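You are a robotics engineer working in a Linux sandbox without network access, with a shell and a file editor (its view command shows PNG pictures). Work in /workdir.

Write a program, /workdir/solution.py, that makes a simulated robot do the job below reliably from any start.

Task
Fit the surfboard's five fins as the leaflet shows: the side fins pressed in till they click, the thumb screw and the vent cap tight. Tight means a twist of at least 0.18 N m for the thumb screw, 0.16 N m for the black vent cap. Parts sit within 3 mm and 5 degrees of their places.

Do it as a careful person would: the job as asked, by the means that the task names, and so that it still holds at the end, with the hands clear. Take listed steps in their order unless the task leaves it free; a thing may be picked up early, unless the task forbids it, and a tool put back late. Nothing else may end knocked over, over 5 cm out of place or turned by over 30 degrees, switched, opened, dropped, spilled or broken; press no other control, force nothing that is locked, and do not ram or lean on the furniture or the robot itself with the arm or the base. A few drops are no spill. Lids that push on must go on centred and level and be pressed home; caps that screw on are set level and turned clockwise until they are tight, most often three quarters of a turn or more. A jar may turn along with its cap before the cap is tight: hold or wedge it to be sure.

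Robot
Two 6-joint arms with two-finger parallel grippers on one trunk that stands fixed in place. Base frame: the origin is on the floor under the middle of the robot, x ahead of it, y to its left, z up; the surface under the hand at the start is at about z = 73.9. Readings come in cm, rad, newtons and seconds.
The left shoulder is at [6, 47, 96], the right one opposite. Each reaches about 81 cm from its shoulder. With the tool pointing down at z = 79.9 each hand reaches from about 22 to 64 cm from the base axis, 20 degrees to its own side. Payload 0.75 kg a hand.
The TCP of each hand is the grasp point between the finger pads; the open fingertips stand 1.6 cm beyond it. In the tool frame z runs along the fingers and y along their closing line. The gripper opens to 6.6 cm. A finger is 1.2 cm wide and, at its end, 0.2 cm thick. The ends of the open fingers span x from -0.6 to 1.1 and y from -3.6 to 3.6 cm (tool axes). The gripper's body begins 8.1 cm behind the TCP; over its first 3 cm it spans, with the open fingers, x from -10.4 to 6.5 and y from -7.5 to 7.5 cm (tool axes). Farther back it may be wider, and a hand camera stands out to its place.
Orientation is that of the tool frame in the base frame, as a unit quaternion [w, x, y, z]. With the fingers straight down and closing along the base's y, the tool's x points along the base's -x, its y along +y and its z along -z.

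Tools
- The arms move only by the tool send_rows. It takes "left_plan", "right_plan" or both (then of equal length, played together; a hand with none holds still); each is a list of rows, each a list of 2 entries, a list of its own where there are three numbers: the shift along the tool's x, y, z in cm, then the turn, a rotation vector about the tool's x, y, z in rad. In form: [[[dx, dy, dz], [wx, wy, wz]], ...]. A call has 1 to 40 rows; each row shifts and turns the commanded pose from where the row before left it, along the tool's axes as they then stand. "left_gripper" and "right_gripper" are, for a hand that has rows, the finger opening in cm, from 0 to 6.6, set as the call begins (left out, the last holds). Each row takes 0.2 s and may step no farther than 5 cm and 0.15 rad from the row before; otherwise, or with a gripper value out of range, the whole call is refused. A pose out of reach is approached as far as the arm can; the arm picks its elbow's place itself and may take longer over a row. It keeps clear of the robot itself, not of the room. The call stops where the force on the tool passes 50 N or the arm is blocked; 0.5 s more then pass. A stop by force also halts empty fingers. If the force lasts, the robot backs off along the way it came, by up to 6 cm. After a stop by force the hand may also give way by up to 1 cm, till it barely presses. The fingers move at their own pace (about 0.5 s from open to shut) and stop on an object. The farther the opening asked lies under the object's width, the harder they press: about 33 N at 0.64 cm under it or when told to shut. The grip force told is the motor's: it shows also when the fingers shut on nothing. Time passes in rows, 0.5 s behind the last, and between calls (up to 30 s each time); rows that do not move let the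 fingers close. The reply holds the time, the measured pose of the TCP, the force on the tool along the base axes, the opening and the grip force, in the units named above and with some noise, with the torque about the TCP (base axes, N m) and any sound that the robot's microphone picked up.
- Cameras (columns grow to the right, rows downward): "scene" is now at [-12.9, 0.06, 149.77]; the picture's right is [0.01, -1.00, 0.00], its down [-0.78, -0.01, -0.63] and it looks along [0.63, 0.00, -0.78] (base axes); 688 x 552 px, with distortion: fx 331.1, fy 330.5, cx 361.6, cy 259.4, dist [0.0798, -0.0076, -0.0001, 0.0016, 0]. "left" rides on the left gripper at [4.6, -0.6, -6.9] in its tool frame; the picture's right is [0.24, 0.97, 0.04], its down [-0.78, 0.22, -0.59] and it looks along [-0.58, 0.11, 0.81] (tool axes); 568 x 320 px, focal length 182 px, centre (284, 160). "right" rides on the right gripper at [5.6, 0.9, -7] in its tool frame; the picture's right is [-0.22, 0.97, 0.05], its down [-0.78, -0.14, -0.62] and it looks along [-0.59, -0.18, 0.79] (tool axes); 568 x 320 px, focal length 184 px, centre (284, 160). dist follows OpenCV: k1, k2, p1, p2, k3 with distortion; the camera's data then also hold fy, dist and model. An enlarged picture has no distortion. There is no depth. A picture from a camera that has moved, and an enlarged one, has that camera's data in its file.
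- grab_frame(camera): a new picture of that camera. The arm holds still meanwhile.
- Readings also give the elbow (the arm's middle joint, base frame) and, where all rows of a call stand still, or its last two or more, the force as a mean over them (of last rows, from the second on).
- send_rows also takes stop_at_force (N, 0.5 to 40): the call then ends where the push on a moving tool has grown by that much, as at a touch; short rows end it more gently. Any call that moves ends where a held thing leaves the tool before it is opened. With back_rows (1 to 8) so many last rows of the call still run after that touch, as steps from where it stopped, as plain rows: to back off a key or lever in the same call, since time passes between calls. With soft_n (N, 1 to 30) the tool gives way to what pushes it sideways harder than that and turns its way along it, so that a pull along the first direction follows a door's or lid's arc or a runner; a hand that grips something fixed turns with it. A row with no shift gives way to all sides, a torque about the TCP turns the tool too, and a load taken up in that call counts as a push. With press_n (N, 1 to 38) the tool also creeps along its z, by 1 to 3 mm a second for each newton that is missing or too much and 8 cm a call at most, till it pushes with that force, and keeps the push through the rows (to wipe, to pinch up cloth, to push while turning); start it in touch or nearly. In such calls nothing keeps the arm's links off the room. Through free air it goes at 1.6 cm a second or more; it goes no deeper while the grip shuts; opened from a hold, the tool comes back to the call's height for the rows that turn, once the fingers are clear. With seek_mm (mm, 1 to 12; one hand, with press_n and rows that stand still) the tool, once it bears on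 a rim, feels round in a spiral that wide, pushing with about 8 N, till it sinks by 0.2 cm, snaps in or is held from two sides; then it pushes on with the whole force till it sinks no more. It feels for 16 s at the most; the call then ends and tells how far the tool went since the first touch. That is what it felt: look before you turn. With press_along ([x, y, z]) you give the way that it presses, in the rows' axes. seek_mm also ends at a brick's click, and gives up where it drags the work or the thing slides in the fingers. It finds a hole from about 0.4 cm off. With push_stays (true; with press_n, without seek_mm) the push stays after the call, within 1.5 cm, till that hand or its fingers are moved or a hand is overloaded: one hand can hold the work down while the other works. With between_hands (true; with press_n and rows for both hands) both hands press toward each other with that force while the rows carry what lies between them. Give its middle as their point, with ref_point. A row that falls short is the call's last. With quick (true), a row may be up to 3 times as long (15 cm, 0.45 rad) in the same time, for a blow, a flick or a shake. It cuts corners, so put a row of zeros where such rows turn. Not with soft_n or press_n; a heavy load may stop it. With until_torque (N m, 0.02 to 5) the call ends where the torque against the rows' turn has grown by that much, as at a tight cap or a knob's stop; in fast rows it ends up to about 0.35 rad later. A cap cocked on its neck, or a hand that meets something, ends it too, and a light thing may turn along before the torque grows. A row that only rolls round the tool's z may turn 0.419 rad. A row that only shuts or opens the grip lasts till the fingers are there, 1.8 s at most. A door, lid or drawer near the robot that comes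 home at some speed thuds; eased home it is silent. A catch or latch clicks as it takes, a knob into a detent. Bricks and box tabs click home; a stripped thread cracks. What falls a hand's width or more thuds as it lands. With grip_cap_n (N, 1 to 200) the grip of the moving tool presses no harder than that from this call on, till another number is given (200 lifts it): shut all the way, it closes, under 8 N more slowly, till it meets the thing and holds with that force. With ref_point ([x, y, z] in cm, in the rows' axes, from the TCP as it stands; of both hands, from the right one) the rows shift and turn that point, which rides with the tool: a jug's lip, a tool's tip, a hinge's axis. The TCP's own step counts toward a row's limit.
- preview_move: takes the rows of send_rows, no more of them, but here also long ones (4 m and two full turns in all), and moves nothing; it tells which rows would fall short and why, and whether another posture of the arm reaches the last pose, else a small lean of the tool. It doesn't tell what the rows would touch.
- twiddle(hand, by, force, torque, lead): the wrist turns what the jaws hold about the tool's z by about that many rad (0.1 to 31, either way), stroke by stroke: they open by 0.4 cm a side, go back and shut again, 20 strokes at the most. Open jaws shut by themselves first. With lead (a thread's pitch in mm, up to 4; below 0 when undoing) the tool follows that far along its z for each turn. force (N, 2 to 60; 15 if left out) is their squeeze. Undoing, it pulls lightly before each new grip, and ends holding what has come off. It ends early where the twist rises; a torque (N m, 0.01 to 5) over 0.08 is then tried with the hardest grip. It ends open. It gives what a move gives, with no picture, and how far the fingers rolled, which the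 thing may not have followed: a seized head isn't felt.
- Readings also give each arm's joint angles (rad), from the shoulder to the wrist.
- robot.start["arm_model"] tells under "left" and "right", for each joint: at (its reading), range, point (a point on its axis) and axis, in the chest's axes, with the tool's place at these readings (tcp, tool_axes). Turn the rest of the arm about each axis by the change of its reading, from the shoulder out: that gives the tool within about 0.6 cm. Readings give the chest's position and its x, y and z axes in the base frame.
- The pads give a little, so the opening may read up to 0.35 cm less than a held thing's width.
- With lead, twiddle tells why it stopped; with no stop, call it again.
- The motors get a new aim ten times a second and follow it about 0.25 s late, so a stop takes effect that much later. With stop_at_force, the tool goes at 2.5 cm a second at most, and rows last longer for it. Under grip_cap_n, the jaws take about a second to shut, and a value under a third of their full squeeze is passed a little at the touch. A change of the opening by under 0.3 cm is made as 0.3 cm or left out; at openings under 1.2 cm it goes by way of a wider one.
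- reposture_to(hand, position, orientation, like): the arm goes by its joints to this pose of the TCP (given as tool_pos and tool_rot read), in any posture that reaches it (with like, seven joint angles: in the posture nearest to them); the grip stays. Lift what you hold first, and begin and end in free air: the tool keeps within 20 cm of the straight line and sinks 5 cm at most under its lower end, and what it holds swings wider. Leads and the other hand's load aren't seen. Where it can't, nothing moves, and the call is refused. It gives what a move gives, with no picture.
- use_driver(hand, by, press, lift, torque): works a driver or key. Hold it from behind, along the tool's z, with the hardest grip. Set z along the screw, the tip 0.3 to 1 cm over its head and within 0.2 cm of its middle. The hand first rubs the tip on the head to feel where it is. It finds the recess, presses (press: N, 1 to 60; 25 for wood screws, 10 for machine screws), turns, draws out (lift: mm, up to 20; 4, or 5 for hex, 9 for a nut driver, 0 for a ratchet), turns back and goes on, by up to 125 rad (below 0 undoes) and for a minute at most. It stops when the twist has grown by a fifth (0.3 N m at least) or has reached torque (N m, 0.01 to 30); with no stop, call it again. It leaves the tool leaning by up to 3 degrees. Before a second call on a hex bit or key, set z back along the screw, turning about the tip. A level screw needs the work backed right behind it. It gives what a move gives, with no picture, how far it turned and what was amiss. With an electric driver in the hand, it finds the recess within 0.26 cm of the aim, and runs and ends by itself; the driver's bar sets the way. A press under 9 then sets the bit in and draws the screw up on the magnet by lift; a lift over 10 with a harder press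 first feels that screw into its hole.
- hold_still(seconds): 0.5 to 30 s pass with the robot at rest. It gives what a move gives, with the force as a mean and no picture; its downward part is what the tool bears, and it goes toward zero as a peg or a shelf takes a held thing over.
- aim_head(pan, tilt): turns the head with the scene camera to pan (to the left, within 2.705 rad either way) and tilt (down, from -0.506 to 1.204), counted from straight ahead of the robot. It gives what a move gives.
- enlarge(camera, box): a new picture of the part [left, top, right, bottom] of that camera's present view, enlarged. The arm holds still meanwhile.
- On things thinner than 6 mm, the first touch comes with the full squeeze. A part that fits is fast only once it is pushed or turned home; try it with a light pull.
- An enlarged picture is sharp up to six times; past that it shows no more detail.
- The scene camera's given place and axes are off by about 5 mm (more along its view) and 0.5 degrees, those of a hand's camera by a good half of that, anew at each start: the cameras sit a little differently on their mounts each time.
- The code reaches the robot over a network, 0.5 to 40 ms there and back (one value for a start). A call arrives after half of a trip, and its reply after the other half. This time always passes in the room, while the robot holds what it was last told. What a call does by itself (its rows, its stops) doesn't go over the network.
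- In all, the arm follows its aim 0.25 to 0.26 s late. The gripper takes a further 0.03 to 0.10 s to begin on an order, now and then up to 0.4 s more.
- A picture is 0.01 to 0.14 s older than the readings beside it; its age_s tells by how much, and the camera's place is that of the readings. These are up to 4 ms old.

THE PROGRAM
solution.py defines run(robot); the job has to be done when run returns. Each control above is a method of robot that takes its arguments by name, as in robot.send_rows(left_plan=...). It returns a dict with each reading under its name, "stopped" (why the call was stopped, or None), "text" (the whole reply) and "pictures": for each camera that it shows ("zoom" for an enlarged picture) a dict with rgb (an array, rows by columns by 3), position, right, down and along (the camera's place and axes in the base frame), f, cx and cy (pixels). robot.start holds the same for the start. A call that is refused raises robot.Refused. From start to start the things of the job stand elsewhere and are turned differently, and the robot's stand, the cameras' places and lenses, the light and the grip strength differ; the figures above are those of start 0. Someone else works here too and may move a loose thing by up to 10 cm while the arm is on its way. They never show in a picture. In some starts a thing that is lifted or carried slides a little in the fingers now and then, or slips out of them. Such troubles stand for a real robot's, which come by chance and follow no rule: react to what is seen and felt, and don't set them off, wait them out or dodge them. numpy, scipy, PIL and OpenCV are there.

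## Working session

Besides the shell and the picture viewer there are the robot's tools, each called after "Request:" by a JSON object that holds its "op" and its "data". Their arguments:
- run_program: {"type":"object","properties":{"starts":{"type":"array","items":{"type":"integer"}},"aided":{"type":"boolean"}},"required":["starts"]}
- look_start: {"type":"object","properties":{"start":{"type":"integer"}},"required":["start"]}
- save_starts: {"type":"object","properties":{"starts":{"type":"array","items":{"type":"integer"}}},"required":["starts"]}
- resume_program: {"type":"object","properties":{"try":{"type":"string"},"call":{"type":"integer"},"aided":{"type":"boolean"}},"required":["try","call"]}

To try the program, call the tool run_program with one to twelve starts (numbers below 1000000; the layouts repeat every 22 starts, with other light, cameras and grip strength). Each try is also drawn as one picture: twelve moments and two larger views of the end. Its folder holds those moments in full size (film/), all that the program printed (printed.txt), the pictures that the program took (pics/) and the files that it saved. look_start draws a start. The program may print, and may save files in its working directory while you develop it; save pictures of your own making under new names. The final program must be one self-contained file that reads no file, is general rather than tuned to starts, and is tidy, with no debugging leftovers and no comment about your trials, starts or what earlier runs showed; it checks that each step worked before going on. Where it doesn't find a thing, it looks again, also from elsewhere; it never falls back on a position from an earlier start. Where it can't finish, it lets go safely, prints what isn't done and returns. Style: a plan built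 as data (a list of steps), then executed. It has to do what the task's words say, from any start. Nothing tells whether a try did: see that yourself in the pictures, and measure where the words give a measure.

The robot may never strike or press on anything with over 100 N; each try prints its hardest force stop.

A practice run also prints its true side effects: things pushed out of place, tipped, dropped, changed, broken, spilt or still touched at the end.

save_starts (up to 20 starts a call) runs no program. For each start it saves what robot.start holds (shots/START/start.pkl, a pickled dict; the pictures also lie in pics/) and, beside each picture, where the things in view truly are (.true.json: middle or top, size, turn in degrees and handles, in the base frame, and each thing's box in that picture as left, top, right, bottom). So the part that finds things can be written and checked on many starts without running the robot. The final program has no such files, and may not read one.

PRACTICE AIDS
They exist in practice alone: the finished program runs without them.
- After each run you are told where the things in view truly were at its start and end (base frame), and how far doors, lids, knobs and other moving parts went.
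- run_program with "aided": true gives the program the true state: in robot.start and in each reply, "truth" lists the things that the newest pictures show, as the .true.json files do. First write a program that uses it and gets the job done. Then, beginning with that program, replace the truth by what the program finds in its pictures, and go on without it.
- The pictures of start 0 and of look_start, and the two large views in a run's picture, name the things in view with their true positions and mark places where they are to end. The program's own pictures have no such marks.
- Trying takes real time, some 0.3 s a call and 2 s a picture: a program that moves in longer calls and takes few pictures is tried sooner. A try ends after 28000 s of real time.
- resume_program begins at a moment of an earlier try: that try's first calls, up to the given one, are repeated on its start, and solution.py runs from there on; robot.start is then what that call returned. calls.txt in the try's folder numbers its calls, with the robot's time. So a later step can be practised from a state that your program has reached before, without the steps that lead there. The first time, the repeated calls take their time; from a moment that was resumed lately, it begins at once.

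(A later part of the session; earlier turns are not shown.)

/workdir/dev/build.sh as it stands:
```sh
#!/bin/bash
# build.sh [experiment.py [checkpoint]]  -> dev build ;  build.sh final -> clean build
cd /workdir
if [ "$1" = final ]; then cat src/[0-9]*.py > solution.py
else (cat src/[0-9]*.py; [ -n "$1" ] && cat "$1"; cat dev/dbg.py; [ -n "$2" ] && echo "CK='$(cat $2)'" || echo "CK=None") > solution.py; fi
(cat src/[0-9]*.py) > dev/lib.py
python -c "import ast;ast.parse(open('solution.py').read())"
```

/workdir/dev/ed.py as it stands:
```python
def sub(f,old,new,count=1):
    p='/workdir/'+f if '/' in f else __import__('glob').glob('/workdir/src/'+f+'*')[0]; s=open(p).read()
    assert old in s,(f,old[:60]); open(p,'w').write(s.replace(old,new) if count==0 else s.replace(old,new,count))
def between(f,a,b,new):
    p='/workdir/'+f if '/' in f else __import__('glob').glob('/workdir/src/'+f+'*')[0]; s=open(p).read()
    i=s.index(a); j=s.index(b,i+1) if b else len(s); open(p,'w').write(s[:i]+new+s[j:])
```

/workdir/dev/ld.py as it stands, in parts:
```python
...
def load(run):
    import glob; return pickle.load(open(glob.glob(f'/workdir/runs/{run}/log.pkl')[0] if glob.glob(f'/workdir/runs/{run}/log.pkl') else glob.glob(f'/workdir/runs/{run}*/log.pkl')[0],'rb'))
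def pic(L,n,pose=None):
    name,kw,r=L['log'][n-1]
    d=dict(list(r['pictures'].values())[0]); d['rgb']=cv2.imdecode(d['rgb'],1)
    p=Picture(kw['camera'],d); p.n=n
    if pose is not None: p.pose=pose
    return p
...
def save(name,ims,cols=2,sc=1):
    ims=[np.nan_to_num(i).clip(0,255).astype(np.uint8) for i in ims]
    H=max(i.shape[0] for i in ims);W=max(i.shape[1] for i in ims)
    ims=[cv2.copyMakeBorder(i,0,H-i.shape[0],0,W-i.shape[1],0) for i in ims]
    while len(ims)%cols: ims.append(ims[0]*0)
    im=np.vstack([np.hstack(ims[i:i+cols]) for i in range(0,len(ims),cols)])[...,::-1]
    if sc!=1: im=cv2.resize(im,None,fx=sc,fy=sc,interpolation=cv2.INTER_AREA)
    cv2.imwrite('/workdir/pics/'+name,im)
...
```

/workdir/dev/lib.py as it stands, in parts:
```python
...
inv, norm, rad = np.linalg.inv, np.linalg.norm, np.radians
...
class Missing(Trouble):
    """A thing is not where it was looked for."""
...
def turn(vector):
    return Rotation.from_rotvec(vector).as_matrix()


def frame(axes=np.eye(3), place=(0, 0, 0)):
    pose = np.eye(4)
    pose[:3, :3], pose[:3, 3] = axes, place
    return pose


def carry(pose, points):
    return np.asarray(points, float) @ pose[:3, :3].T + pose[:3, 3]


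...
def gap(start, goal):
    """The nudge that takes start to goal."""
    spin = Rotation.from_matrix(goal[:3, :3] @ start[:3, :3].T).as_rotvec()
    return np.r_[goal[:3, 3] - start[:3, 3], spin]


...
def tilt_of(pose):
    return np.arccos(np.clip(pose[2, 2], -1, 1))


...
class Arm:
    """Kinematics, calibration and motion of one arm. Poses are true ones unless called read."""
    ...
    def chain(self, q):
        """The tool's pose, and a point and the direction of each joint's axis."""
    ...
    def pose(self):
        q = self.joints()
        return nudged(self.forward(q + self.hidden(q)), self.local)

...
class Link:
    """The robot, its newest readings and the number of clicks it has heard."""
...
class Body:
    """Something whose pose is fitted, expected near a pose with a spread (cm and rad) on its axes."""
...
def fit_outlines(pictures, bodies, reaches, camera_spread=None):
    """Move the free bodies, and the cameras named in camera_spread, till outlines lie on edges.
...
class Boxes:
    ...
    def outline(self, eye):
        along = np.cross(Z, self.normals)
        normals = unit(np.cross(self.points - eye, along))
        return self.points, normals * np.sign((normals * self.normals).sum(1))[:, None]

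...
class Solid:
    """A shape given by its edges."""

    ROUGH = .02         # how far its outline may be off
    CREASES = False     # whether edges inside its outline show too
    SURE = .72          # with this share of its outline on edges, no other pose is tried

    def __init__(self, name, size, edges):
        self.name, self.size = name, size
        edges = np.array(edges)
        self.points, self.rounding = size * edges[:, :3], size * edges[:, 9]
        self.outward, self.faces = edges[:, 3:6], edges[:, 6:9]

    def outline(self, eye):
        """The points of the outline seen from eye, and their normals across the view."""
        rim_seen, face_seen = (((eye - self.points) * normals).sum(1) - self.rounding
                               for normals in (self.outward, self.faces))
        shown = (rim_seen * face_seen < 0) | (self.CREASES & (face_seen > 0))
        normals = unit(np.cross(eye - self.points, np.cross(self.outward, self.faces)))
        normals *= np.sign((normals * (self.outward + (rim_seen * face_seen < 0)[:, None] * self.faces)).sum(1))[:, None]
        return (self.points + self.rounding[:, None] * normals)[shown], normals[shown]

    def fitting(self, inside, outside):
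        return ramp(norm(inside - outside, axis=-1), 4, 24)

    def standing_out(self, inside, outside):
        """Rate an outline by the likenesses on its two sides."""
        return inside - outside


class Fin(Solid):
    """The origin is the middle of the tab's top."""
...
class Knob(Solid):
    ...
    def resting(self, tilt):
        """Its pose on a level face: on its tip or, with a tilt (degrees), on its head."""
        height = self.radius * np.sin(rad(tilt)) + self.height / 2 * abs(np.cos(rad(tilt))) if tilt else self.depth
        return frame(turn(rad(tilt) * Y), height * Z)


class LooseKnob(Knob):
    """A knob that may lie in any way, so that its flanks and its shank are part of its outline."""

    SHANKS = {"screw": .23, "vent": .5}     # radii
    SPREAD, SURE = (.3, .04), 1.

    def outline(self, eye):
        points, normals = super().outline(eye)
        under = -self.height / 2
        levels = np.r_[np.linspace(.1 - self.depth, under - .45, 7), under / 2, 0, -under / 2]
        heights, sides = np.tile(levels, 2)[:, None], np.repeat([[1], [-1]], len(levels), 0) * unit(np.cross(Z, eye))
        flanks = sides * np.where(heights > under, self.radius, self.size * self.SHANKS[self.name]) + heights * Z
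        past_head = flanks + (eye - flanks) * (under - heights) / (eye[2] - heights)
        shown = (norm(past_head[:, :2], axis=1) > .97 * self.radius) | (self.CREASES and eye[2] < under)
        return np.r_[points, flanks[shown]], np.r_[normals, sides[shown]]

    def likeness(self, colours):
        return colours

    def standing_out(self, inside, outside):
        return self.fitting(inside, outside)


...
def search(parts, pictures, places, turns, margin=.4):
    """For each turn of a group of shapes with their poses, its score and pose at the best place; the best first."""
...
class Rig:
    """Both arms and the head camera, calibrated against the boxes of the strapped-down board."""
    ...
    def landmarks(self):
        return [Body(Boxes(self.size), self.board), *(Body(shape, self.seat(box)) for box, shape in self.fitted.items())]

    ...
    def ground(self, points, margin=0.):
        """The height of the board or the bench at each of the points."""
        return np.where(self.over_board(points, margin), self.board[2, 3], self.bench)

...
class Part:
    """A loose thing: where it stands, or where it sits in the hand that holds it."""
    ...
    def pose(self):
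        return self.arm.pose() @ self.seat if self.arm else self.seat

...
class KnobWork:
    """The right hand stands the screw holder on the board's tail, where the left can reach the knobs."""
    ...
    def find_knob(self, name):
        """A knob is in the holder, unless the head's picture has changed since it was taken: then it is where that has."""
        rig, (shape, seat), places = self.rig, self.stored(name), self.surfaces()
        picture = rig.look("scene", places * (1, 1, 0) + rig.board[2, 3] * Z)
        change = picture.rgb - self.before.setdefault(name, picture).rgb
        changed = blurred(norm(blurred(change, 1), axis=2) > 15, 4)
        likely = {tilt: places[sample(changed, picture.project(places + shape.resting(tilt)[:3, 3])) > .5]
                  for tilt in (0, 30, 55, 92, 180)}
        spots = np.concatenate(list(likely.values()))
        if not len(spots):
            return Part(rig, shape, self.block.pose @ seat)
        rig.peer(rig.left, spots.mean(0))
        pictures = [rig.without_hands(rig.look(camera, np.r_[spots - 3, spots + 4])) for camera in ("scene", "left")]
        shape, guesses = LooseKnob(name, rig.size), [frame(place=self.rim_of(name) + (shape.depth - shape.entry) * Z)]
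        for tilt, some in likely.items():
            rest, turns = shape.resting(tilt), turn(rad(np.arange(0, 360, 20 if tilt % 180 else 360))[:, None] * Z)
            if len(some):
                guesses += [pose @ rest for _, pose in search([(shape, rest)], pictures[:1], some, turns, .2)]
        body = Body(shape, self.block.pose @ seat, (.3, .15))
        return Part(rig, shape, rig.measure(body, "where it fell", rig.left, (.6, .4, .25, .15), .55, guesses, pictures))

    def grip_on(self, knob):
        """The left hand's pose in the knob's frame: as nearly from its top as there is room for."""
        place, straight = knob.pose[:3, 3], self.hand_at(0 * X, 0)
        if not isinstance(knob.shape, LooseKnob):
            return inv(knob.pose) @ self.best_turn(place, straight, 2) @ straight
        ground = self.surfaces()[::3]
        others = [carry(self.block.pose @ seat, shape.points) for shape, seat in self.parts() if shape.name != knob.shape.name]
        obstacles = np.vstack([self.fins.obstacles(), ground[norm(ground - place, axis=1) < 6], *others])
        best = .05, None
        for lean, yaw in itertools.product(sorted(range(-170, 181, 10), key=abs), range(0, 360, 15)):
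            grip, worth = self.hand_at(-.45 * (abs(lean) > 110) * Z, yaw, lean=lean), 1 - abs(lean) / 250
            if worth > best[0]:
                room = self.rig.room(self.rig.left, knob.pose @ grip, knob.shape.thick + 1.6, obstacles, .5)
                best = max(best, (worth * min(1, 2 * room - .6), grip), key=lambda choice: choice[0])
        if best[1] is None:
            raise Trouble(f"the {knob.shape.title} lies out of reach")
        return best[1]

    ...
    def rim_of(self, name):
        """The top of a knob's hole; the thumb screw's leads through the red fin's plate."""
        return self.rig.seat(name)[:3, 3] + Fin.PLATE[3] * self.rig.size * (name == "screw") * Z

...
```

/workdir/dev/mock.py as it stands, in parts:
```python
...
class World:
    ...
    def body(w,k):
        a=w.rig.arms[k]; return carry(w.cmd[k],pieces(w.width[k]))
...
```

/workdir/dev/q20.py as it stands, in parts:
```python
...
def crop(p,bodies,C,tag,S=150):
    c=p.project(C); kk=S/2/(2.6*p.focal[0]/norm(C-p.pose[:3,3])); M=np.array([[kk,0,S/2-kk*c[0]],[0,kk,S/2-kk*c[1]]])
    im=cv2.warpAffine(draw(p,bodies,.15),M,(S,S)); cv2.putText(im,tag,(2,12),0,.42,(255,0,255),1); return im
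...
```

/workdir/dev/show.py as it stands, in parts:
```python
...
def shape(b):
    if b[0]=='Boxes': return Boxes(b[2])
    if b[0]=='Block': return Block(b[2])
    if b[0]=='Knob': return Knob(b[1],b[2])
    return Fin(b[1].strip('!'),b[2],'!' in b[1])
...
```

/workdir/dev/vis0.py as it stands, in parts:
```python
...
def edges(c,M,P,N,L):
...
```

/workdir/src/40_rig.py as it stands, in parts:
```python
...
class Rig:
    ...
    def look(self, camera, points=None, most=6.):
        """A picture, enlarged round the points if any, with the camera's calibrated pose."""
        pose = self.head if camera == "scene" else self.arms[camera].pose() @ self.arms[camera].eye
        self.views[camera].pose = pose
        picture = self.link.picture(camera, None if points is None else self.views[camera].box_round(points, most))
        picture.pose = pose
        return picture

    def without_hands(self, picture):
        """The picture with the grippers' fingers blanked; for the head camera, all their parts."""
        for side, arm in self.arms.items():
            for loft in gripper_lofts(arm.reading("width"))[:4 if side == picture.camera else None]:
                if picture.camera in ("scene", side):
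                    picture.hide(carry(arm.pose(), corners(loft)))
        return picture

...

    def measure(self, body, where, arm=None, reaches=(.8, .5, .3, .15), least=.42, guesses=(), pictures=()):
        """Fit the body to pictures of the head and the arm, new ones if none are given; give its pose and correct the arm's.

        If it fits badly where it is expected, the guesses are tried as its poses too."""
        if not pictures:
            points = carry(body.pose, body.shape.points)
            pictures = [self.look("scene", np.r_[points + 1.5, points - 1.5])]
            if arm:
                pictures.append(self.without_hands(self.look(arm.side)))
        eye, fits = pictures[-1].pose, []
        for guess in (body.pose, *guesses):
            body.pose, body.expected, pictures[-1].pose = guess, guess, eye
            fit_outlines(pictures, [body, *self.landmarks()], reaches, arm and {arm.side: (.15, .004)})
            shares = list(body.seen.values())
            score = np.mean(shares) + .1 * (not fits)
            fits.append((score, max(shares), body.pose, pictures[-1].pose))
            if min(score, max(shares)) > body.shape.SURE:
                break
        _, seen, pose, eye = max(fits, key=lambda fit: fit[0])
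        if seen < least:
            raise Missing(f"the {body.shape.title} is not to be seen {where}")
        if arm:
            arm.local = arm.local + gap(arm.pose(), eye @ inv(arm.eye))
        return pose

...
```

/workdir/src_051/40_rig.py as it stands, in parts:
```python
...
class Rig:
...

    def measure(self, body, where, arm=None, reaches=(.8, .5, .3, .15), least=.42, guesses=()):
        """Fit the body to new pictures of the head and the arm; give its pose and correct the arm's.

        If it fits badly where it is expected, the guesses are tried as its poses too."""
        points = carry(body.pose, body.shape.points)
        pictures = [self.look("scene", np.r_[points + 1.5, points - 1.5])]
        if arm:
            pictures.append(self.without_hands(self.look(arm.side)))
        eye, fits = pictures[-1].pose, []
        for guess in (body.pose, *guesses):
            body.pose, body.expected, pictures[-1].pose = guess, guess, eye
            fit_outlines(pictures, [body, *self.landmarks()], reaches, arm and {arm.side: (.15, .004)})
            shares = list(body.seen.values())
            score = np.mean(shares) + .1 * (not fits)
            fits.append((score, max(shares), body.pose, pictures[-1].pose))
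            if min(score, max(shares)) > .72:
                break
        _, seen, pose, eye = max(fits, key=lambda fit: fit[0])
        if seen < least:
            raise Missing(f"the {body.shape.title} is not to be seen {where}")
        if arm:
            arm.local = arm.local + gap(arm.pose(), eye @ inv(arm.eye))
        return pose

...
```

```bash
cd /workdir/dev && cat > q22.py <<'EOF'
from q20 import *
from types import SimpleNamespace as NS
import lib
C=pickle.load(open('/tmp/knobcases.pkl','rb'))
def test(show=False,only=None):
  ims=[]; bad=0; t0=time.time(); margins=[]
  for c in C:
    if only and c['name']!=only: continue
    r=Rig.__new__(Rig); r.size,r.board,r.fitted=c['size'],c['board'],{}
    r.fitted={'centre':Fin('red',r.size,True)} 
    r.left=NS(side='left',local=np.zeros(6),pose=lambda:frame(),eye=frame())
    k=KnobWork(r,NS(holder=c['fh'] if c['fh'] is not None else frame(place=(0,-99,0)))); k.block=NS(pose=c['block']); k.before[c['name']]=c['ref']
    keep=[p.pose for p in c['P']]
    it=iter([c['now'],*c['P']]); r.look=lambda *a: next(it); r.peer=lambda *a:0; r.without_hands=lambda p:p
    fits=[]; f0=lib.fit_outlines
    def fo(P,B,*a): v=f0(P,B,*a); fits.append((np.mean(list(B[0].seen.values())),B[0].pose,dict(B[0].seen),P[1].pose)); return v
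    lib.fit_outlines=fo
    try: kn=k.find_knob(c['name'])
    except Missing: kn=None
    finally: lib.fit_outlines=f0
    T=c['T']
    if kn is None or not fits: print(c['tag'],'missing' if kn is None else 'nochange',T['tilt'],T['centre']); continue
    best=next(f for f in fits if f[1] is kn.pose); tilt=np.degrees(tilt_of(kn.pose))
    alt=max((f for f in fits if f[1][:3,2]@kn.pose[:3,2]<.9),key=lambda f:f[0],default=best)
    good=max((f[0] for f in fits if abs(np.degrees(tilt_of(f[1]))-T['tilt'])<8),default=0)
    b=abs(tilt-T['tilt'])>10 or norm(kn.pose[:3,3]-T['centre'])>2.2; bad+=b; margins.append(best[0]-alt[0])
    if b or best[0]-alt[0]<.04: print(c['tag'],np.array(list(best[2].values())).round(2),'tilt %d true %d alt %.2f good %.2f'%(tilt,T['tilt'],alt[0],good),'BAD'*int(b))
    c['P'][1].pose=best[3]
    if b or show: ims+=[crop(p,[Body(kn.shape,kn.pose)],kn.pose[:3,3],'%s %d/%d'%(c['tag'],tilt,T['tilt']),200) for p in c['P']]
    for p,q in zip(c['P'],keep): p.pose=q
  print('bad',bad,'of',len(margins),'margin',np.median(margins).round(2),'%.0fs'%(time.time()-t0))
  if ims: save('a.png',ims,8)
if __name__=='__main__': test(only=sys.argv[1] if sys.argv[1:] else None)
EOF
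grep -n "def __init__" -A3 ../src/37_shapes.py | sed -n '6,9p'; python q22.py
```

```text
76:    def __init__(self, name, size, seated=False):
77-        base, height, thick, length, depth, tab = self.KINDS[name]
78-        end = 0 if seated else length / 2
79-        edges = rim(np.insert([(-end, 0), *(self.BLADE * (base, height)), (end, 0)], 1, 0, 1), Y, thick / 2, .19)
2_10s missing 0 [45.6, 5.7, 87.1]
2_10v [0.98 1.  ] tilt 1 true 0 alt 0.96 good 0.99 
2_13v [0.93 0.9 ] tilt 0 true 0 alt 0.89 good 0.92 
2_15s [0.81 0.81] tilt 178 true 180 alt 0.80 good 0.81 
2_15s [0.78 0.78] tilt 177 true 180 alt 0.77 good 0.78 
2_15s [0.78 0.75] tilt 176 true 180 alt 0.75 good 0.77 
2_16s [0.63 0.6 ] tilt 173 true 93 alt 0.61 good 0.53 BAD
2_17s [0.67 0.56] tilt 36 true 93 alt 0.55 good 0.49 BAD
2_21s [0.81 0.81] tilt 60 true 62 alt 0.80 good 0.81 
2_21v [0.88 1.  ] tilt 0 true 0 alt 0.90 good 0.94 
2_5v [0.98 1.  ] tilt 25 true 51 alt 0.99 good 0.99 BAD
2_6s [0.69 0.61] tilt 58 true 62 alt 0.63 good 0.65 
2_6s [0.83 0.78] tilt 31 true 62 alt 0.80 good 0.80 BAD
2_8s [0.54 0.63] tilt 44 true 93 alt 0.57 good 0.48 BAD
2_8s missing 180 [37.8, 36.1, 84.8]
0_11v [0.83 0.98] tilt 1 true 0 alt 0.90 good 0.95 
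0_5v nochange 0 [42.4, 14.0, 84.6]
0_7s missing 93 [41.7, 6.9, 75.5]
0_7v [0.45 0.83] tilt 179 true 180 alt 0.62 good 0.64 
1_0s [0.44 0.74] tilt 26 true 0 alt 0.50 good 0.50 BAD
1_15s [0.86 0.95] tilt 178 true 180 alt 0.89 good 0.91 
1_16v [0.98 0.88] tilt 0 true 0 alt 0.93 good 0.93 
1_17v [0.93 0.98] tilt 179 true 180 alt 0.93 good 0.95 
bad 6 of 46 margin 0.09 178s/workdir/dev/ld.py:23: RuntimeWarning: invalid value encountered in cast
  im=cv2.resize(p.rgb,None,fx=sc,fy=sc,interpolation=cv2.INTER_CUBIC).clip(0,255).astype(np.uint8)
```

View /workdir/pics/a.png

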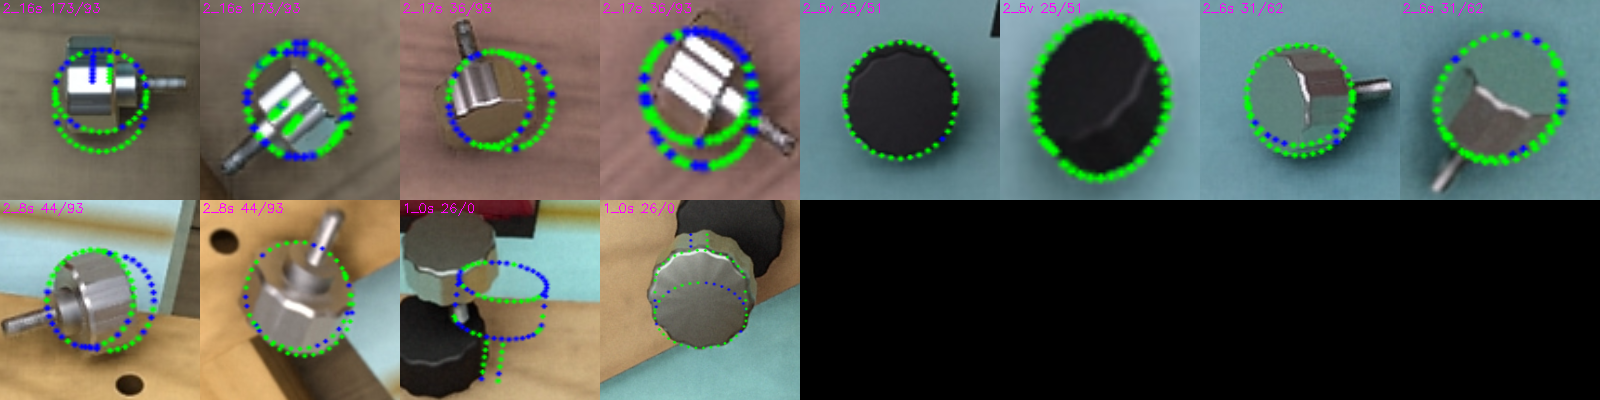

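```bash
cd /workdir/dev && cp -r ../src ../src_052 && cat ed.py && python - <<'EOF'
from ed import *
sub('37','''    SHANKS = {"screw": .23, "vent": .5}     # radii
    SPREAD, SURE = (.3, .04), 1.
''','''    SHANKS = {"screw": .23, "vent": .5}     # radii
    SPREAD = (.3, .04)
''')
sub('37','np.linspace(.1 - self.depth, under - .45, 7)','np.linspace(.1 - self.depth, under - .5, 12)')
sub('37','''    SURE = .72          # with this share of its outline on edges, no other pose is tried
''','')
sub('40','guesses=(), pictures=()):','guesses=()):')
sub('40','''to pictures of the head and the arm, new ones if none are given; give''','''to new pictures of the head and the arm; give''')
sub('40','''        if not pictures:
            points = carry(body.pose, body.shape.points)
            pictures = [self.look("scene", np.r_[points + 1.5, points - 1.5])]
            if arm:
                pictures.append(self.without_hands(self.look(arm.side)))
''','''        points = carry(body.pose, body.shape.points)
        pictures = [self.look("scene", np.r_[points + 1.5, points - 1.5])]
        if arm:
            pictures.append(self.without_hands(self.look(arm.side)))
''')
sub('40','body.shape.SURE','.72')
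between('60','        shape, guesses = LooseKnob(name, rig.size)','    def grip_on(self','''        return self.match_knob(LooseKnob(name, rig.size), pictures, likely)

    def match_knob(self, shape, pictures, likely):
        """Of the likely places for each tilt, and its hole, the knob is where it explains the most edges."""
        guesses, eye, fits = [frame(place=self.rim_of(shape.name) + (shape.depth - shape.entry) * Z)], pictures[1].pose, []
        for tilt, places in likely.items():
            rest, turns = shape.resting(tilt), turn(rad(np.arange(0, 360, 15 if tilt % 180 else 360))[:, None] * Z)
            if len(places):
                guesses += [pose @ rest for _, pose in search([(shape, rest)], pictures, places, turns, .2)]
        for guess in guesses:
            body, pictures[1].pose = Body(shape, guess, (.3, .08)), eye
            fit_outlines(pictures, [body], (.5, .3, .15), {"left": (.15, .004)})
            fits.append((sum((body.seen[each.camera] - .5) * len(shape.outline(carry(inv(body.pose), each.pose[:3, 3]))[0])
                             for each in pictures), body.pose))
        evidence, pose = max(fits, key=lambda fit: fit[0])
        if evidence < 10:
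            raise Missing(f"the {shape.title} is not to be seen where it fell")
        return Part(self.rig, shape, pose)

''')
EOF
sed -i 's/fits.append((np.mean(list(B\[0\].seen.values())),/fits.append((sum((B[0].seen[p.camera]-.5)*len(B[0].shape.outline(carry(inv(B[0].pose),p.pose[:3,3]))[0]) for p in P)\/100,/' q22.py
sed -i "s/'tilt %d true %d alt %.2f good %.2f'%(tilt,T\['tilt'\],/'tilt %d true %d best %.2f alt %.2f good %.2f'%(tilt,T['tilt'],best[0],/" q22.py
./build.sh dev/e14.py; diff ../src/40_rig.py ../src_051/40_rig.py; python q22.py
```

```text
def sub(f,old,new,count=1):
    p='/workdir/'+f if '/' in f else __import__('glob').glob('/workdir/src/'+f+'*')[0]; s=open(p).read()
    assert old in s,(f,old[:60]); open(p,'w').write(s.replace(old,new) if count==0 else s.replace(old,new,count))
def between(f,a,b,new):
    p='/workdir/'+f if '/' in f else __import__('glob').glob('/workdir/src/'+f+'*')[0]; s=open(p).read()
    i=s.index(a); j=s.index(b,i+1) if b else len(s); open(p,'w').write(s[:i]+new+s[j:])
213,219d212
<     def room(self, arm, hand, opening, obstacles, short=1):
<         """The least distance (cm) from things and from the joints' ends as the hand comes that near the pose."""
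<         hands = [backed(hand, back) for back in (short, 3.5, 6)]
<         points = np.concatenate([carry(each, gripper_points(opening)) for each in hands])
<         heights = points[:, 2] - self.ground(points, .5)
<         return min(30 * arm.leeway(hand, hands[-1]), heights.min(), *(clearance(each, opening, obstacles) for each in hands))
< 
2_10v [0.98 1.  ] tilt 0 true 0 best 0.41 alt 0.37 good 0.41 
2_13v [0.93 0.9 ] tilt 0 true 0 best 0.35 alt 0.35 good 0.35 
2_15s [0.82 0.66] tilt 179 true 180 best 0.40 alt 0.37 good 0.40 
2_2s missing 0 [41.7, 10.4, 85.2]
2_2v [0.79 0.74] tilt 29 true 180 best 0.22 alt 0.22 good 0.22 BAD
2_21v [0.88 1.  ] tilt 0 true 0 best 0.37 alt 0.33 good 0.37 
2_5v [0.98 1.  ] tilt 27 true 51 best 0.41 alt 0.41 good 0.41 BAD
2_8s missing 180 [37.8, 36.1, 84.8]
0_11v [0.88 1.  ] tilt 178 true 0 best 0.37 alt 0.35 good 0.35 BAD
0_5v nochange 0 [42.4, 14.0, 84.6]
0_7s missing 93 [41.7, 6.9, 75.5]
0_7v [0.45 0.83] tilt 179 true 180 best 0.12 alt 0.12 good 0.12 
1_0s [0.5  0.73] tilt 26 true 0 best 0.17 alt 0.11 good 0.04 BAD
1_13v [0.93 0.95] tilt 0 true 0 best 0.37 alt 0.37 good 0.37 
1_16v [0.98 0.88] tilt 0 true 0 best 0.36 alt 0.34 good 0.36 
1_17v [0.9 1. ] tilt 0 true 180 best 0.38 alt 0.38 good 0.38 BAD
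bad 5 of 46 margin 0.15 62s/workdir/dev/ld.py:23: RuntimeWarning: invalid value encountered in cast
  im=cv2.resize(p.rgb,None,fx=sc,fy=sc,interpolation=cv2.INTER_CUBIC).clip(0,255).astype(np.uint8)
```

```bash
cd /workdir/dev && python - <<'EOF'
from ed import *
between('60','    def match_knob','    def grip_on(self','''    def match_knob(self, shape, pictures, guesses):
        """Of the guesses, the knob is near the one at which it explains the most edges without leaving the ground."""
        eye, fits = pictures[1].pose, []
        for guess in guesses:
            body, pictures[1].pose = Body(shape, guess, (.3, .08)), eye
            fit_outlines(pictures, [body, *self.rig.landmarks()], (.5, .3, .15), {"left": (.15, .004)})
            counts = {each.camera: len(shape.outline(carry(inv(body.pose), each.pose[:3, 3]))[0]) for each in pictures}
            explained = sum((body.seen[camera] - .5) * count for camera, count in counts.items())
            fits.append((explained - 20 * abs(gap(guess, body.pose)[2]), body.pose))
        evidence, pose = max(fits, key=lambda fit: fit[0])
        if evidence < 8:
            raise Missing(f"the {shape.title} is not to be seen where it fell")
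        return Part(self.rig, shape, pose)

''')
sub('60','''        return self.match_knob(LooseKnob(name, rig.size), pictures, likely)
''','''        shape = LooseKnob(name, rig.size)
        guesses = [self.block.pose @ seat, frame(place=self.rim_of(name) + (shape.depth - shape.entry) * Z)]
        for tilt, some in likely.items():
            rest, turns = shape.resting(tilt), turn(rad(np.arange(0, 360, 15 if tilt % 180 else 360))[:, None] * Z)
            if len(some):
                guesses += [pose @ rest for _, pose in search([(shape, rest)], pictures, some, turns, .2)]
        return self.match_knob(shape, pictures, guesses)
''')
EOF
sed -i 's/ for p in P)\/100,/ for p in P)\/100-.2*abs(B[0].pose[2,3]-B[0].expected[2,3]),/' q22.py
./build.sh dev/e14.py;  python q22.py 2>&1 | grep -v -i -E "warn|im=cv2"
```

```text
2_17s missing 93 [31.6, 9.6, 76.1]
2_5v [0.98 1.  ] tilt 53 true 51 best 0.40 alt 0.38 good 0.40 
2_8s missing 180 [37.8, 36.1, 84.8]
0_5v nochange 0 [42.4, 14.0, 84.6]
0_7s missing 93 [41.7, 6.9, 75.5]
1_0s [0.52 0.71] tilt 27 true 0 best 0.15 alt 0.06 good -0.05 BAD
bad 1 of 46 margin 0.18 188s
```

```bash
cd /workdir/dev && grep -A14 "FOUND #271" ../runs/052_start15/out.txt | cut -c1-150; grep -A6 "FOUND #572" ../runs/052_start5/out.txt | cut -c1-200; python - <<'EOF'
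from ld import *
ims=[]
for run,lo,hi in (('052_start5',574,586),('052_start15',290,312)):
    L=load(run)
    for k in range(lo,hi+1):
        n,kw,r=L['log'][k-1]
        if n=='send_rows':
            w,x,y,z=r['left_tool_rot']; R=Rotation.from_quat([x,y,z,w]).as_matrix()
            print(k,r['left_tool_pos'],R[:,2].round(2),R[:,1].round(2),r['left_width'],r['left_contact_force'])
        elif k>lo+3: ims.append(cv2.resize(pic(L,k).rgb,(480,300)))
save('a.png',ims,4)
EOF
```

```text
FOUND #271 LooseKnob [-11.39 -6.3 0.59] tilt 178.73 [(array([-0.78, 0.05, 0.35]), 180)]
GRIP swing -140.00 lean 38.76
take #297 screw left [-0.11 0.03 1.79][ 89.8 0.1 -40.2] 2.28
#302 f 0 [ 0.01 -0.03 1.44][-0.1 0.1 0.2] F [0 1 1]
#303 f 0 [-0. -0.02 1.15][-0.1 0.1 0. ] F [1 0 1]
#304 f 0 [ 0.07 -0.03 0.86][-0.1 0. 0.1] F [0 0 0]
#305 f 0 [ 0.07 -0.02 0.57][-0.1 -0. 0.1] F [0 1 1]
#306 f 0 [ 0.03 -0.01 0.27][ 0. -0. 0.2] F [1 0 2]
#307 f 0 [ 0.03 -0.01 0.08][-0.2 -0. 0. ] F [-4 1 4]
#308 f 0 [ 0.04 -0.01 0.08][-0.3 -0. 0.1] F [-2 0 7]
sink screw False -0.08
TROUBLE #310 the thumb screw has to be taken anew from its top ['insert']
FOUND #324 LooseKnob [-11.62 -6.48 0.49] tilt 177.10 [(array([-0.69, 0.07, 0.25]), 180)]
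GRIP swing -160.00 lean 17.69
take #351 screw left [-0.01 -0.06 1.62][ 61.3 -10.1 -17.5] 2.24
FOUND #572 LooseKnob [ -8.96 -14.91 1.43] tilt 52.99 [(array([ 0.32, -0.3 , -0.2 ]), 51)]
GRIP swing 0.00 lean 53.10
#579 send_rows ["left hand out of reach, approached as far as the arm can: row 3 (row 3: the arm would meet the robot's body; short by 0.5 cm and 0.0 rad)"]
#582 send_rows ["left hand out of reach, approached as far as the arm can: row 1 (row 1: the arm would meet the robot's body; short by 0.7 cm and 0.017 rad)"]
#585 send_rows ["left hand out of reach, approached as far as the arm can: row 1 (row 1: the arm would meet the robot's body; short by 0.7 cm and 0.017 rad)"]
TROUBLE #586 the left hand does not hold the vent cap ['insert', '_kp', 'pick', 'g', 'clasp', 'check_hold']
FOUND #600 LooseKnob [ -8.96 -14.91 1.43] tilt 53.23 [(array([ 0.32, -0.31, -0.2 ]), 51)]
575 [30.87, 27.16, 98.01] [ 0.63  0.42 -0.65] [ 0.49 -0.87 -0.08] 6.61 [0.7, -3.0, -0.4]
576 [31.25, 27.45, 85.43] [ 0.64  0.44 -0.62] [ 0.5  -0.86 -0.09] 4.3 [-0.1, 0.3, 1.3]
579 [31.26, 27.47, 85.36] [ 0.64  0.44 -0.62] [ 0.5  -0.86 -0.09] 4.3 [0.7, 0.6, 2.6]
582 [31.26, 27.47, 85.36] [ 0.64  0.44 -0.62] [ 0.5  -0.86 -0.09] 4.3 [-0.7, 0.4, 1.3]
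585 [31.26, 27.47, 85.36] [ 0.64  0.44 -0.62] [ 0.5  -0.86 -0.09] 4.3 [0.1, -0.7, 1.1]
586 [31.26, 27.51, 85.28] [ 0.65  0.44 -0.62] [ 0.5  -0.86 -0.09] 0.0 [-0.9, -0.4, 3.1]
291 [48.96, 30.72, 84.56] [ 0.03 -0.6  -0.8 ] [-1.   -0.07  0.01] 3.96 [-2.8, 0.3, 0.6]
292 [49.07, 30.67, 84.86] [ 0.04 -0.6  -0.8 ] [-1.   -0.06 -0.  ] 3.96 [5.6, -1.3, -2.3]
293 [48.95, 30.77, 84.87] [ 0.04 -0.6  -0.8 ] [-1.   -0.06 -0.  ] 3.96 [2.2, -1.2, -2.1]
294 [49.03, 30.81, 84.78] [ 0.04 -0.6  -0.8 ] [-1.   -0.07 -0.  ] 3.96 [-2.3, -0.1, 1.2]
295 [48.87, 30.74, 84.58] [ 0.04 -0.59 -0.8 ] [-1.   -0.06  0.  ] 3.96 [-4.3, 0.4, 0.5]
296 [48.92, 30.77, 84.83] [ 0.04 -0.6  -0.8 ] [-1.   -0.06  0.  ] 3.96 [1.7, -0.9, -2.8]
297 [49.01, 30.82, 84.92] [ 0.04 -0.6  -0.8 ] [-1.   -0.06 -0.  ] 2.28 [0.3, -0.6, -0.1]
298 [49.04, 30.74, 87.35] [ 0.04 -0.6  -0.8 ] [-1.   -0.06 -0.  ] 2.28 [1.1, -0.2, -4.1]
299 [49.04, 30.66, 100.83] [ 0.04 -0.61 -0.79] [-1.   -0.07 -0.  ] 2.28 [0.9, -0.1, -3.1]
300 [48.98, 30.99, 101.06] [ 0.06 -0.62 -0.78] [-1.   -0.05 -0.04] 2.28 [5.6, -0.6, -0.6]
301 [48.68, 31.01, 86.42] [ 0.04 -0.61 -0.79] [-1.   -0.03 -0.03] 2.28 [0.8, 0.1, 0.3]
302 [48.68, 31.0, 86.2] [ 0.04 -0.62 -0.79] [-1.   -0.03 -0.03] 2.28 [-0.3, 1.1, 1.0]
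303 [48.7, 30.99, 85.9] [ 0.04 -0.62 -0.79] [-1.   -0.03 -0.03] 2.28 [0.9, -0.5, 1.3]
304 [48.75, 30.99, 85.61] [ 0.04 -0.61 -0.79] [-1.   -0.03 -0.03] 2.28 [-0.5, -0.1, 0.4]
305 [48.7, 31.01, 85.32] [ 0.05 -0.62 -0.79] [-1.   -0.03 -0.03] 2.28 [-0.4, 0.7, 1.0]
306 [48.68, 31.02, 85.02] [ 0.05 -0.61 -0.79] [-1.   -0.03 -0.03] 2.28 [0.6, 0.2, 1.5]
307 [48.68, 31.03, 84.82] [ 0.04 -0.62 -0.79] [-1.   -0.03 -0.03] 2.28 [-3.8, 1.3, 4.2]
308 [48.69, 31.02, 84.82] [ 0.04 -0.62 -0.79] [-1.   -0.03 -0.03] 2.28 [-2.3, 0.3, 6.9]
309 [48.7, 31.02, 84.84] [ 0.04 -0.62 -0.78] [-1.   -0.03 -0.03] 2.28 [-0.4, 0.7, 0.3]
310 [48.78, 31.02, 84.84] [ 0.05 -0.62 -0.79] [-1.   -0.03 -0.04] 4.36 [4.5, 0.5, -1.4]
311 [48.77, 31.02, 84.84] [ 0.05 -0.62 -0.79] [-1.   -0.03 -0.04] 4.36 [0.6, 0.2, -0.8]
312 [48.88, 31.0, 84.85] [ 0.05 -0.62 -0.78] [-1.   -0.04 -0.04] 5.68 [2.7, -1.3, -0.3]
```

View /workdir/pics/a.png

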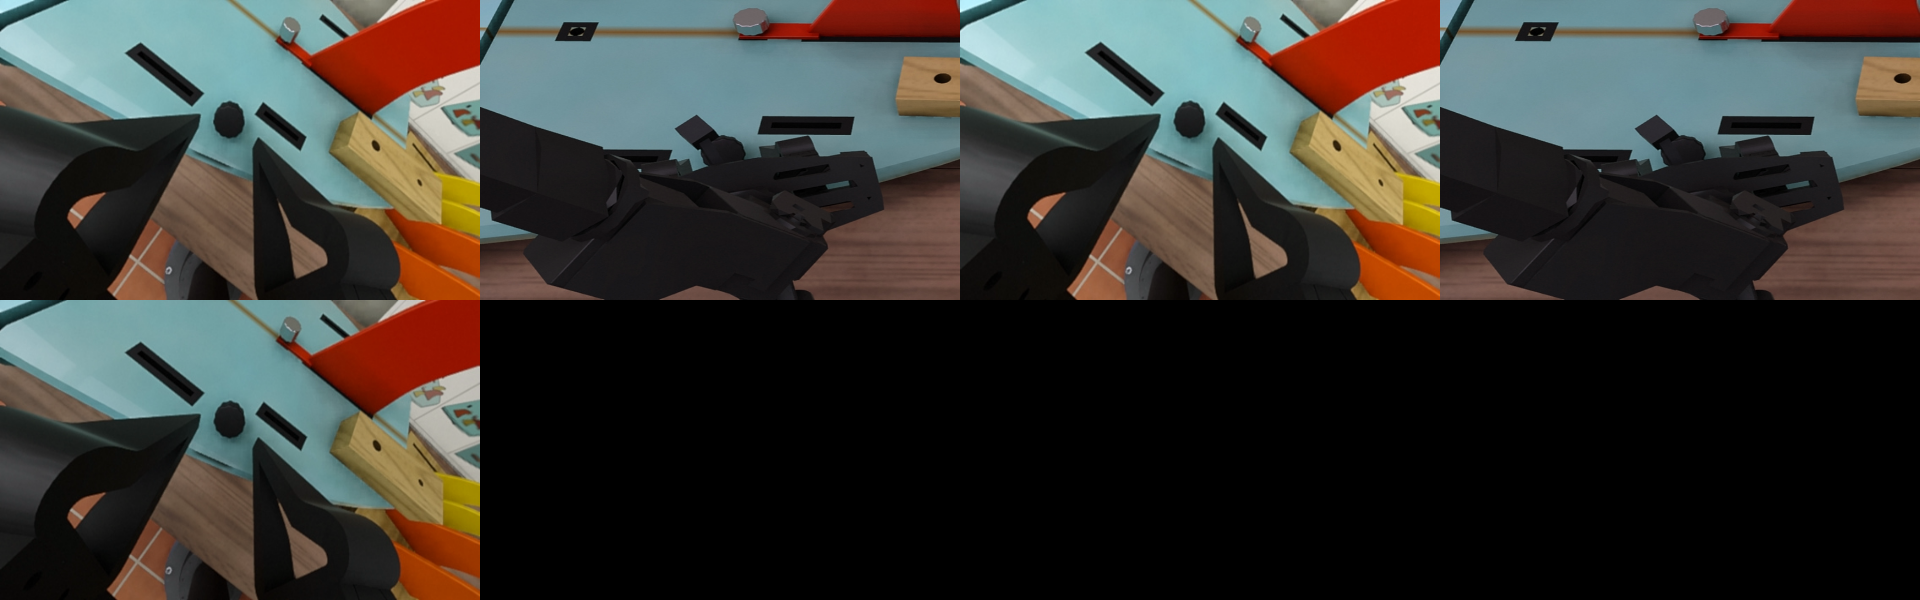

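```bash
cd /workdir/dev && grep -n "def match_knob" ../src/60_knobs.py && python - <<'EOF'
from ld import *
import glob,re
for d in sorted(glob.glob('../runs/0[345]*_start*/out.txt')):
    t=open(d).read(); m=re.findall(r"#(\d+) send_rows \[.(left|right) hand out of reach[^\n]*robot's body",t)
    if m:
        L=load(d.split('/')[-2]); k,s=m[0]; r=L['log'][int(k)-1][2]
        print(d.split('/')[-2],len(m),s,r[s+'_joint angles'],r[s+'_elbow'],r[s+'_tool_pos'])
EOF
grep -n "def hand_pose" -A8 ../src/10_geom.py
```

```text
183:    def match_knob(self, shape, pictures, guesses):
034_start44 2 left [-2.227, -0.74, 0.0, 2.457, -0.047, 1.958, 0.042] [15.71, 34.51, 122.21] [3.07, 49.38, 100.59]
034_start46 2 right [-2.053, -0.841, 0.0, 2.435, -0.009, 2.005, 0.075] [14.48, -30.71, 120.5] [4.58, -49.39, 101.83]
034_start53 1 left [-0.984, -0.824, 0.0, 2.384, 0.337, 1.946, 0.511] [-3.88, 32.0, 120.8] [13.8, 47.69, 103.44]
035_start0 1 left [1.237, 0.398, 0.0, 1.974, -0.258, 0.616, 0.756] [11.59, 30.79, 121.41] [22.28, 8.91, 80.35]
036_start66 5 right [1.279, 0.518, 0.0, 2.29, -1.922, 0.689, 2.73] [11.79, -27.81, 119.1] [28.62, -13.07, 77.59]
038_start11 1 left [1.339, 0.897, 0.0, 1.332, -0.874, 1.58, -2.203] [12.18, 20.61, 110.11] [30.75, 8.73, 81.72]
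039_start88 1 right [1.279, 0.522, 0.0, 2.283, -1.909, 0.698, 2.705] [11.79, -27.71, 119.0] [28.83, -13.01, 77.68]
042_start88 5 right [1.279, 0.522, 0.0, 2.283, -1.92, 0.7, 2.723] [11.8, -27.71, 119.1] [28.85, -12.87, 77.78]
044_start110 6 right [1.278, 0.52, 0.0, 2.288, -1.922, 0.698, 2.721] [11.81, -27.81, 119.09] [28.83, -13.08, 77.74]
048_start0 5 right [1.279, 0.52, 0.0, 2.288, -1.911, 0.696, 2.712] [11.79, -27.8, 119.1] [28.78, -13.21, 77.63]
049_start132 5 right [1.276, 0.525, 0.0, 2.279, -1.913, 0.695, 2.704] [11.9, -27.71, 119.0] [28.95, -12.95, 77.59]
050_start0 1 right [1.281, 0.518, 0.0, 2.288, -1.913, 0.689, 2.712] [11.7, -27.78, 119.1] [28.62, -13.08, 77.63]
051_start0 1 right [1.281, 0.524, 0.0, 2.29, -1.939, 0.703, 2.733] [11.78, -27.69, 118.99] [28.74, -12.93, 77.7]
052_start16 1 left [1.187, 0.421, 0.0, 2.039, -1.506, 0.428, -1.264] [12.59, 30.6, 120.9] [31.51, 5.95, 83.18]
052_start17 5 left [1.384, 0.733, 0.0, 1.655, -0.853, 1.168, 2.354] [10.61, 22.9, 114.28] [27.35, 8.71, 78.46]
052_start5 17 left [1.159, 0.297, 0.0, 2.265, -1.028, 1.114, -0.757] [11.78, 33.69, 122.91] [31.26, 27.47, 85.36]
68:def hand_pose(place, yaw=0, lean=0, side=0):
69-    """Fingers down with the tool's x along yaw, then leant toward its x and y (degrees)."""
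70-    down = np.diag([1., -1, -1])
71-    return frame(turn(Z * rad(yaw)) @ down @ turn(Y * rad(lean)) @ turn(-X * rad(side)), place)
72-
73-
74-def backed(pose, by):
75-    """The hand's pose drawn back along its fingers."""
76-    return shifted(pose, -by * pose[:3, 2])
```

```bash
cd /workdir/dev && cat > q23.py <<'EOF'
from ld import *
import glob,re
from types import SimpleNamespace as NS
hit=[];ok=[]
for d in sorted(glob.glob('../runs/03[5-9]*_start*/out.txt')+glob.glob('../runs/0[45]*_start*/out.txt')):
    t=open(d).read(); m=re.findall(r"#(\d+) send_rows \[.(left|right) hand out of reach[^\n]*robot's body; short by ([0-9.]+)",t)
    try: L=load(d.split('/')[-2])
    except Exception: continue
    if 'arm_model' not in L['start'] or 'left' not in L['start']['pictures']: continue
    link=Link(NS(start=L['start'])); A={s:Arm(link,s) for s in ('left','right')}
    def P(s,r):
        q=np.array(r[s+'_joint angles'])[Arm.JOINTS]; T,p,a=A[s].chain(q); return np.r_[q,p[2]*(1,1 if s=='left' else -1,1),p[3]*(1,1 if s=='left' else -1,1)]
    if m:
        k,s,_=m[0]; v=P(s,L['log'][int(k)-1][2]); print(d.split('/')[-2],s,v.round(2),[x[2] for x in m][:5]); hit.append(v)
    bad={int(k) for k,_,_ in m}
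    for k,(n,kw,r) in enumerate(L['log']):
        for s in A:
            if s+'_plan' in kw and len(kw[s+'_plan'])!=6 and not m: ok.append(P(s,r))
ok=np.array(ok); np.save('/tmp/ok.npy',ok); np.save('/tmp/hit.npy',hit)
o=ok[ok[:,0]>.9]; o=o[np.argsort(o[:,9])]; print(len(o)); print(o[:60:4].round(2))
EOF
python q23.py
```

```text
035_start0 left [  1.24   0.4    1.97  -0.26   0.62   0.76  11.61  30.82 121.34  18.45  11.1   99.79] ['0.4']
036_start66 right [  1.28   0.52   2.29  -1.92   0.69   2.73  11.75  27.8  119.11  14.58  18.39  90.77] ['0.5', '0.3', '1.2', '1.3', '1.4']
038_start11 left [  1.34   0.9    1.33  -0.87   1.58  -2.2   12.23  20.56 110.06  17.68  -2.54  91.71] ['1.3']
039_start88 right [  1.28   0.52   2.28  -1.91   0.7    2.7   11.8   27.74 119.03  14.65  18.25  90.71] ['0.3']
042_start88 right [  1.28   0.52   2.28  -1.92   0.7    2.72  11.8   27.74 119.03  14.65  18.25  90.71] ['0.4', '0.4', '1.2', '1.3', '1.5']
044_start110 right [  1.28   0.52   2.29  -1.92   0.7    2.72  11.77  27.77 119.08  14.61  18.37  90.74] ['0.5', '0.7', '0.9', '1.1', '0.7']
048_start0 right [  1.28   0.52   2.29  -1.91   0.7    2.71  11.77  27.78 119.06  14.6   18.37  90.71] ['0.3', '0.8', '1.4', '1.1', '1.3']
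049_start132 right [  1.28   0.52   2.28  -1.91   0.7    2.7   11.85  27.67 118.97  14.74  18.15  90.65] ['0.4', '0.8', '1.2', '1.3', '1.4']
050_start0 right [  1.28   0.52   2.29  -1.91   0.69   2.71  11.72  27.81 119.1   14.54  18.34  90.77] ['0.6']
051_start0 right [  1.28   0.52   2.29  -1.94   0.7    2.73  11.76  27.68 118.98  14.52  18.43  90.57] ['0.6']
052_start16 left [  1.19   0.42   2.04  -1.51   0.43  -1.26  12.62  30.59 120.93  19.7   13.06  97.63] ['1.1']
052_start17 left [  1.38   0.73   1.66  -0.85   1.17   2.35  10.54  22.94 114.3   14.35   2.76  92.42] ['0.5', '1.2', '1.2', '0.9', '0.5']
052_start5 left [  1.16   0.3    2.26  -1.03   1.11  -0.76  11.78  33.72 122.95  18.36  18.66  97.85] ['0.5', '0.7', '0.7', '0.5', '0.6']
1862
[[  1.14  -0.2    2.13  -0.83   1.32   1.82   5.9   47.22 126.59  17.49  21.66 116.01]
 [  1.12   0.01   2.26  -0.96   0.98   2.04   8.67  41.43 125.96  18.7   20.65 106.79]
 [  1.12   0.57   2.29  -1.45   0.8    2.78  15.22  27.97 118.11  18.86  20.46  89.29]
 [  1.11   0.56   2.31  -1.48   0.8    2.79  15.33  28.07 118.15  18.88  20.88  89.24]
 [  1.11   0.58   2.3   -1.48   0.81   2.8   15.4   27.83 117.92  18.89  20.74  88.98]
 [  1.12   0.46   2.32  -1.37   0.81   2.66  14.21  30.21 120.22  18.92  20.6   92.19]
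 [  1.12   0.46   2.31  -1.36   0.81   2.66  14.21  30.13 120.17  18.97  20.36  92.2 ]
 [  1.11   0.02   2.22  -1.05   0.82   1.94   8.97  41.01 125.85  19.47  19.97 107.21]
 [  1.08   0.41   2.3   -1.29   0.76   2.53  14.16  31.65 121.17  20.02  20.62  93.89]
 [  1.08   0.53   2.29  -1.4    0.73   2.68  15.63  29.01 118.79  20.08  20.7   90.3 ]
 [  1.07   0.5    2.3   -1.39   0.72   2.66  15.46  29.71 119.39  20.23  20.99  91.08]
 [  1.05  -0.03   2.22  -0.78   0.94   1.84   8.56  42.49 126.14  20.6   21.32 108.64]
 [  1.02   0.38   2.37  -1.35   0.86   2.64  14.65  32.86 121.71  20.64  23.07  94.  ]
 [  1.06  -0.02   2.2   -0.81   0.93   1.86   8.58  42.43 126.13  20.7   21.   108.99]
 [  1.05   0.39   2.31  -1.23   0.69   2.47  14.38  32.27 121.47  20.71  21.12  94.35]]
```

```bash
cd /workdir/dev && grep -B3 -A6 "robot's body" ../runs/049_start132/out.txt | cut -c1-150 | head -24; ls ../runs/049_start132 | grep ck_ | head -20 | tr '\n' ' '; cat e5.py | tail -22
```

```text
final centre [0.01 0. 0.1 ][1.3 0.3 0.5] False
STEP #131 bring the screw holder within reach
plan 1.58 [-3.05 -0. -0.07][180. 48. 180.] [ 7.43 -7.43 2.23]
#150 send_rows ["right hand out of reach, approached as far as the arm can: row 5 (row 5: the arm would meet the robot's body; short by 0.4 cm and 0.0
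take #151 screw holder right [-1.09 -0.13 2.97][-179.7 -48. 180. ] 4.56
held #157 screw holder slid [-0.04 0.07 0.02][0.3 0.2 0.7] local [-0.15 -0.11 0.09] 41 [0.63 0.52] [0.63 0.52]
#164 f 0 [0.05 0.01 0.24][ 0.3 -0. 0.1] F [ 6 5 -1]
#165 f 0 [ 0.08 -0.06 -0.07][ 0.2 -0.1 -0. ] F [-1 -2 4]
#166 f 0 [ 0.12 0.09 -0.05][ 0.4 -0. -0.1] F [-4 -6 5]
#167 f 2.50 [-0.07 -0.03 -0.04][ 0.2 -0. 0.2] F [-1 -3 4]
--
plan 1.62 [-3.05 -0. -0.07][180. 48. 180.] [ 36.08 -17.9 -6.35]
take #730 screw holder right [-1.99 -0.12 2.28][-179.5 -48.1 179.8] 4.56
held #736 screw holder slid [-0.11 0.07 0.06][ 0.3 -0.1 -0.5] local [ 0.17 0.2 -0.02] 41 [0.55 0.6 ] [0.55 0.61]
#739 send_rows ["right hand out of reach, approached as far as the arm can: row 1 (row 1: the arm would meet the robot's body; short by 0.8 cm and 0.0
#740 send_rows ["right hand out of reach, approached as far as the arm can: row 1 (row 1: the arm would meet the robot's body; short by 1.2 cm and 0.0
#740 f 0 [ 0.03 -0.02 0.92][-0.7 -0.3 0.1] F [-1 -2 2]
#741 send_rows ["right hand out of reach, approached as far as the arm can: row 1 (row 1: the arm would meet the robot's body; short by 1.3 cm and 0.0
#741 f 2.50 [ 0.03 -0.02 0.92][-0.7 -0.3 0.1] F [-1 -2 2]
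#742 send_rows ["right hand out of reach, approached as far as the arm can: row 1 (row 1: the arm would meet the robot's body; short by 1.4 cm and 0.0
#742 f 5.00 [ 0.03 -0.02 0.92][-0.7 -0.3 0.1] F [-1 -3 2]
sink screw holder False -0.92
STEP #748 set the far rear fin in
take #767 yellow right [-3.14 -0.03 6.89][179.6 55.2 179.8] 0.51
ck_1055_press_the_near_front_f.bin ck_128_seat_the_red_centre_fi.bin ck_131_bring_the_screw_holder.bin ck_174_set_the_thumb_screw_in.bin ck_214_tighten_the_thumb_scre.bin ck_53_set_the_red_centre_fin.bin ck_570_set_the_vent_cap_in.bin ck_626_tighten_the_vent_cap.bin ck_709_put_the_screw_holder_b.bin ck_748_set_the_far_rear_fin_i.bin ck_822_press_the_far_rear_fin.bin ck_825_set_the_near_rear_fin_.bin ck_896_press_the_near_rear_fi.bin ck_899_set_the_far_front_fin_.bin ck_979_press_the_far_front_fi.bin ck_982_set_the_near_front_fin.bin     Arm.bear=bb
    try: _pt(s,*a)
    finally: Arm.bear=b
FinWork.press_on_top=_press
def _gr(s,fin,arm,grip,see,f=FinWork.grasp):
    if s.taken:
        h=fin.pose@grip; T=min((t for t in SPY.truth if fin.shape.name in t['name']),key=lambda t:norm(t['centre']-carry(fin.pose,fin.shape.spot(.1,.4))),default=None) if SPY.truth else None; p=fin.shape.points
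        dbg('FALLEN',p6(fin.pose),T and (carry(fin.pose,(p.min(0)+p.max(0))/2)-T['centre']),arm.side,'F' if by_faces(grip) else 'E',np.degrees(np.arccos(-h[2,2])),s.rig.room(arm,h,opening_for(grip),s.obstacles()))
    return f(s,fin,arm,grip,see)
FinWork.grasp=_gr
def run(robot):
    if CK: r,w,k,first=restore()
    else: r=Rig(robot); w=FinWork(r); k=KnobWork(r,w); first=0
    for i,(title,action,args) in list(enumerate(make_plan(r,w,k)))[first:]:
        if i>3: ck(title[:22],r,w,k,i)
        def act(*a):
            try: action(*a)
            except Trouble as t: dbg('TROUBLE #%d'%SPY.n,t,[f.name for f in _tb.extract_tb(t.__traceback__)][1:]); raise
        dbg('STEP #%d'%SPY.n,title)
        if not carry_out(r,title,act,args): let_go(r); print('GAVE UP',title); return dbg('GAVE UP')
        if i==2: show_cal(r)
    dbg('DONE'); print('DONE')
```

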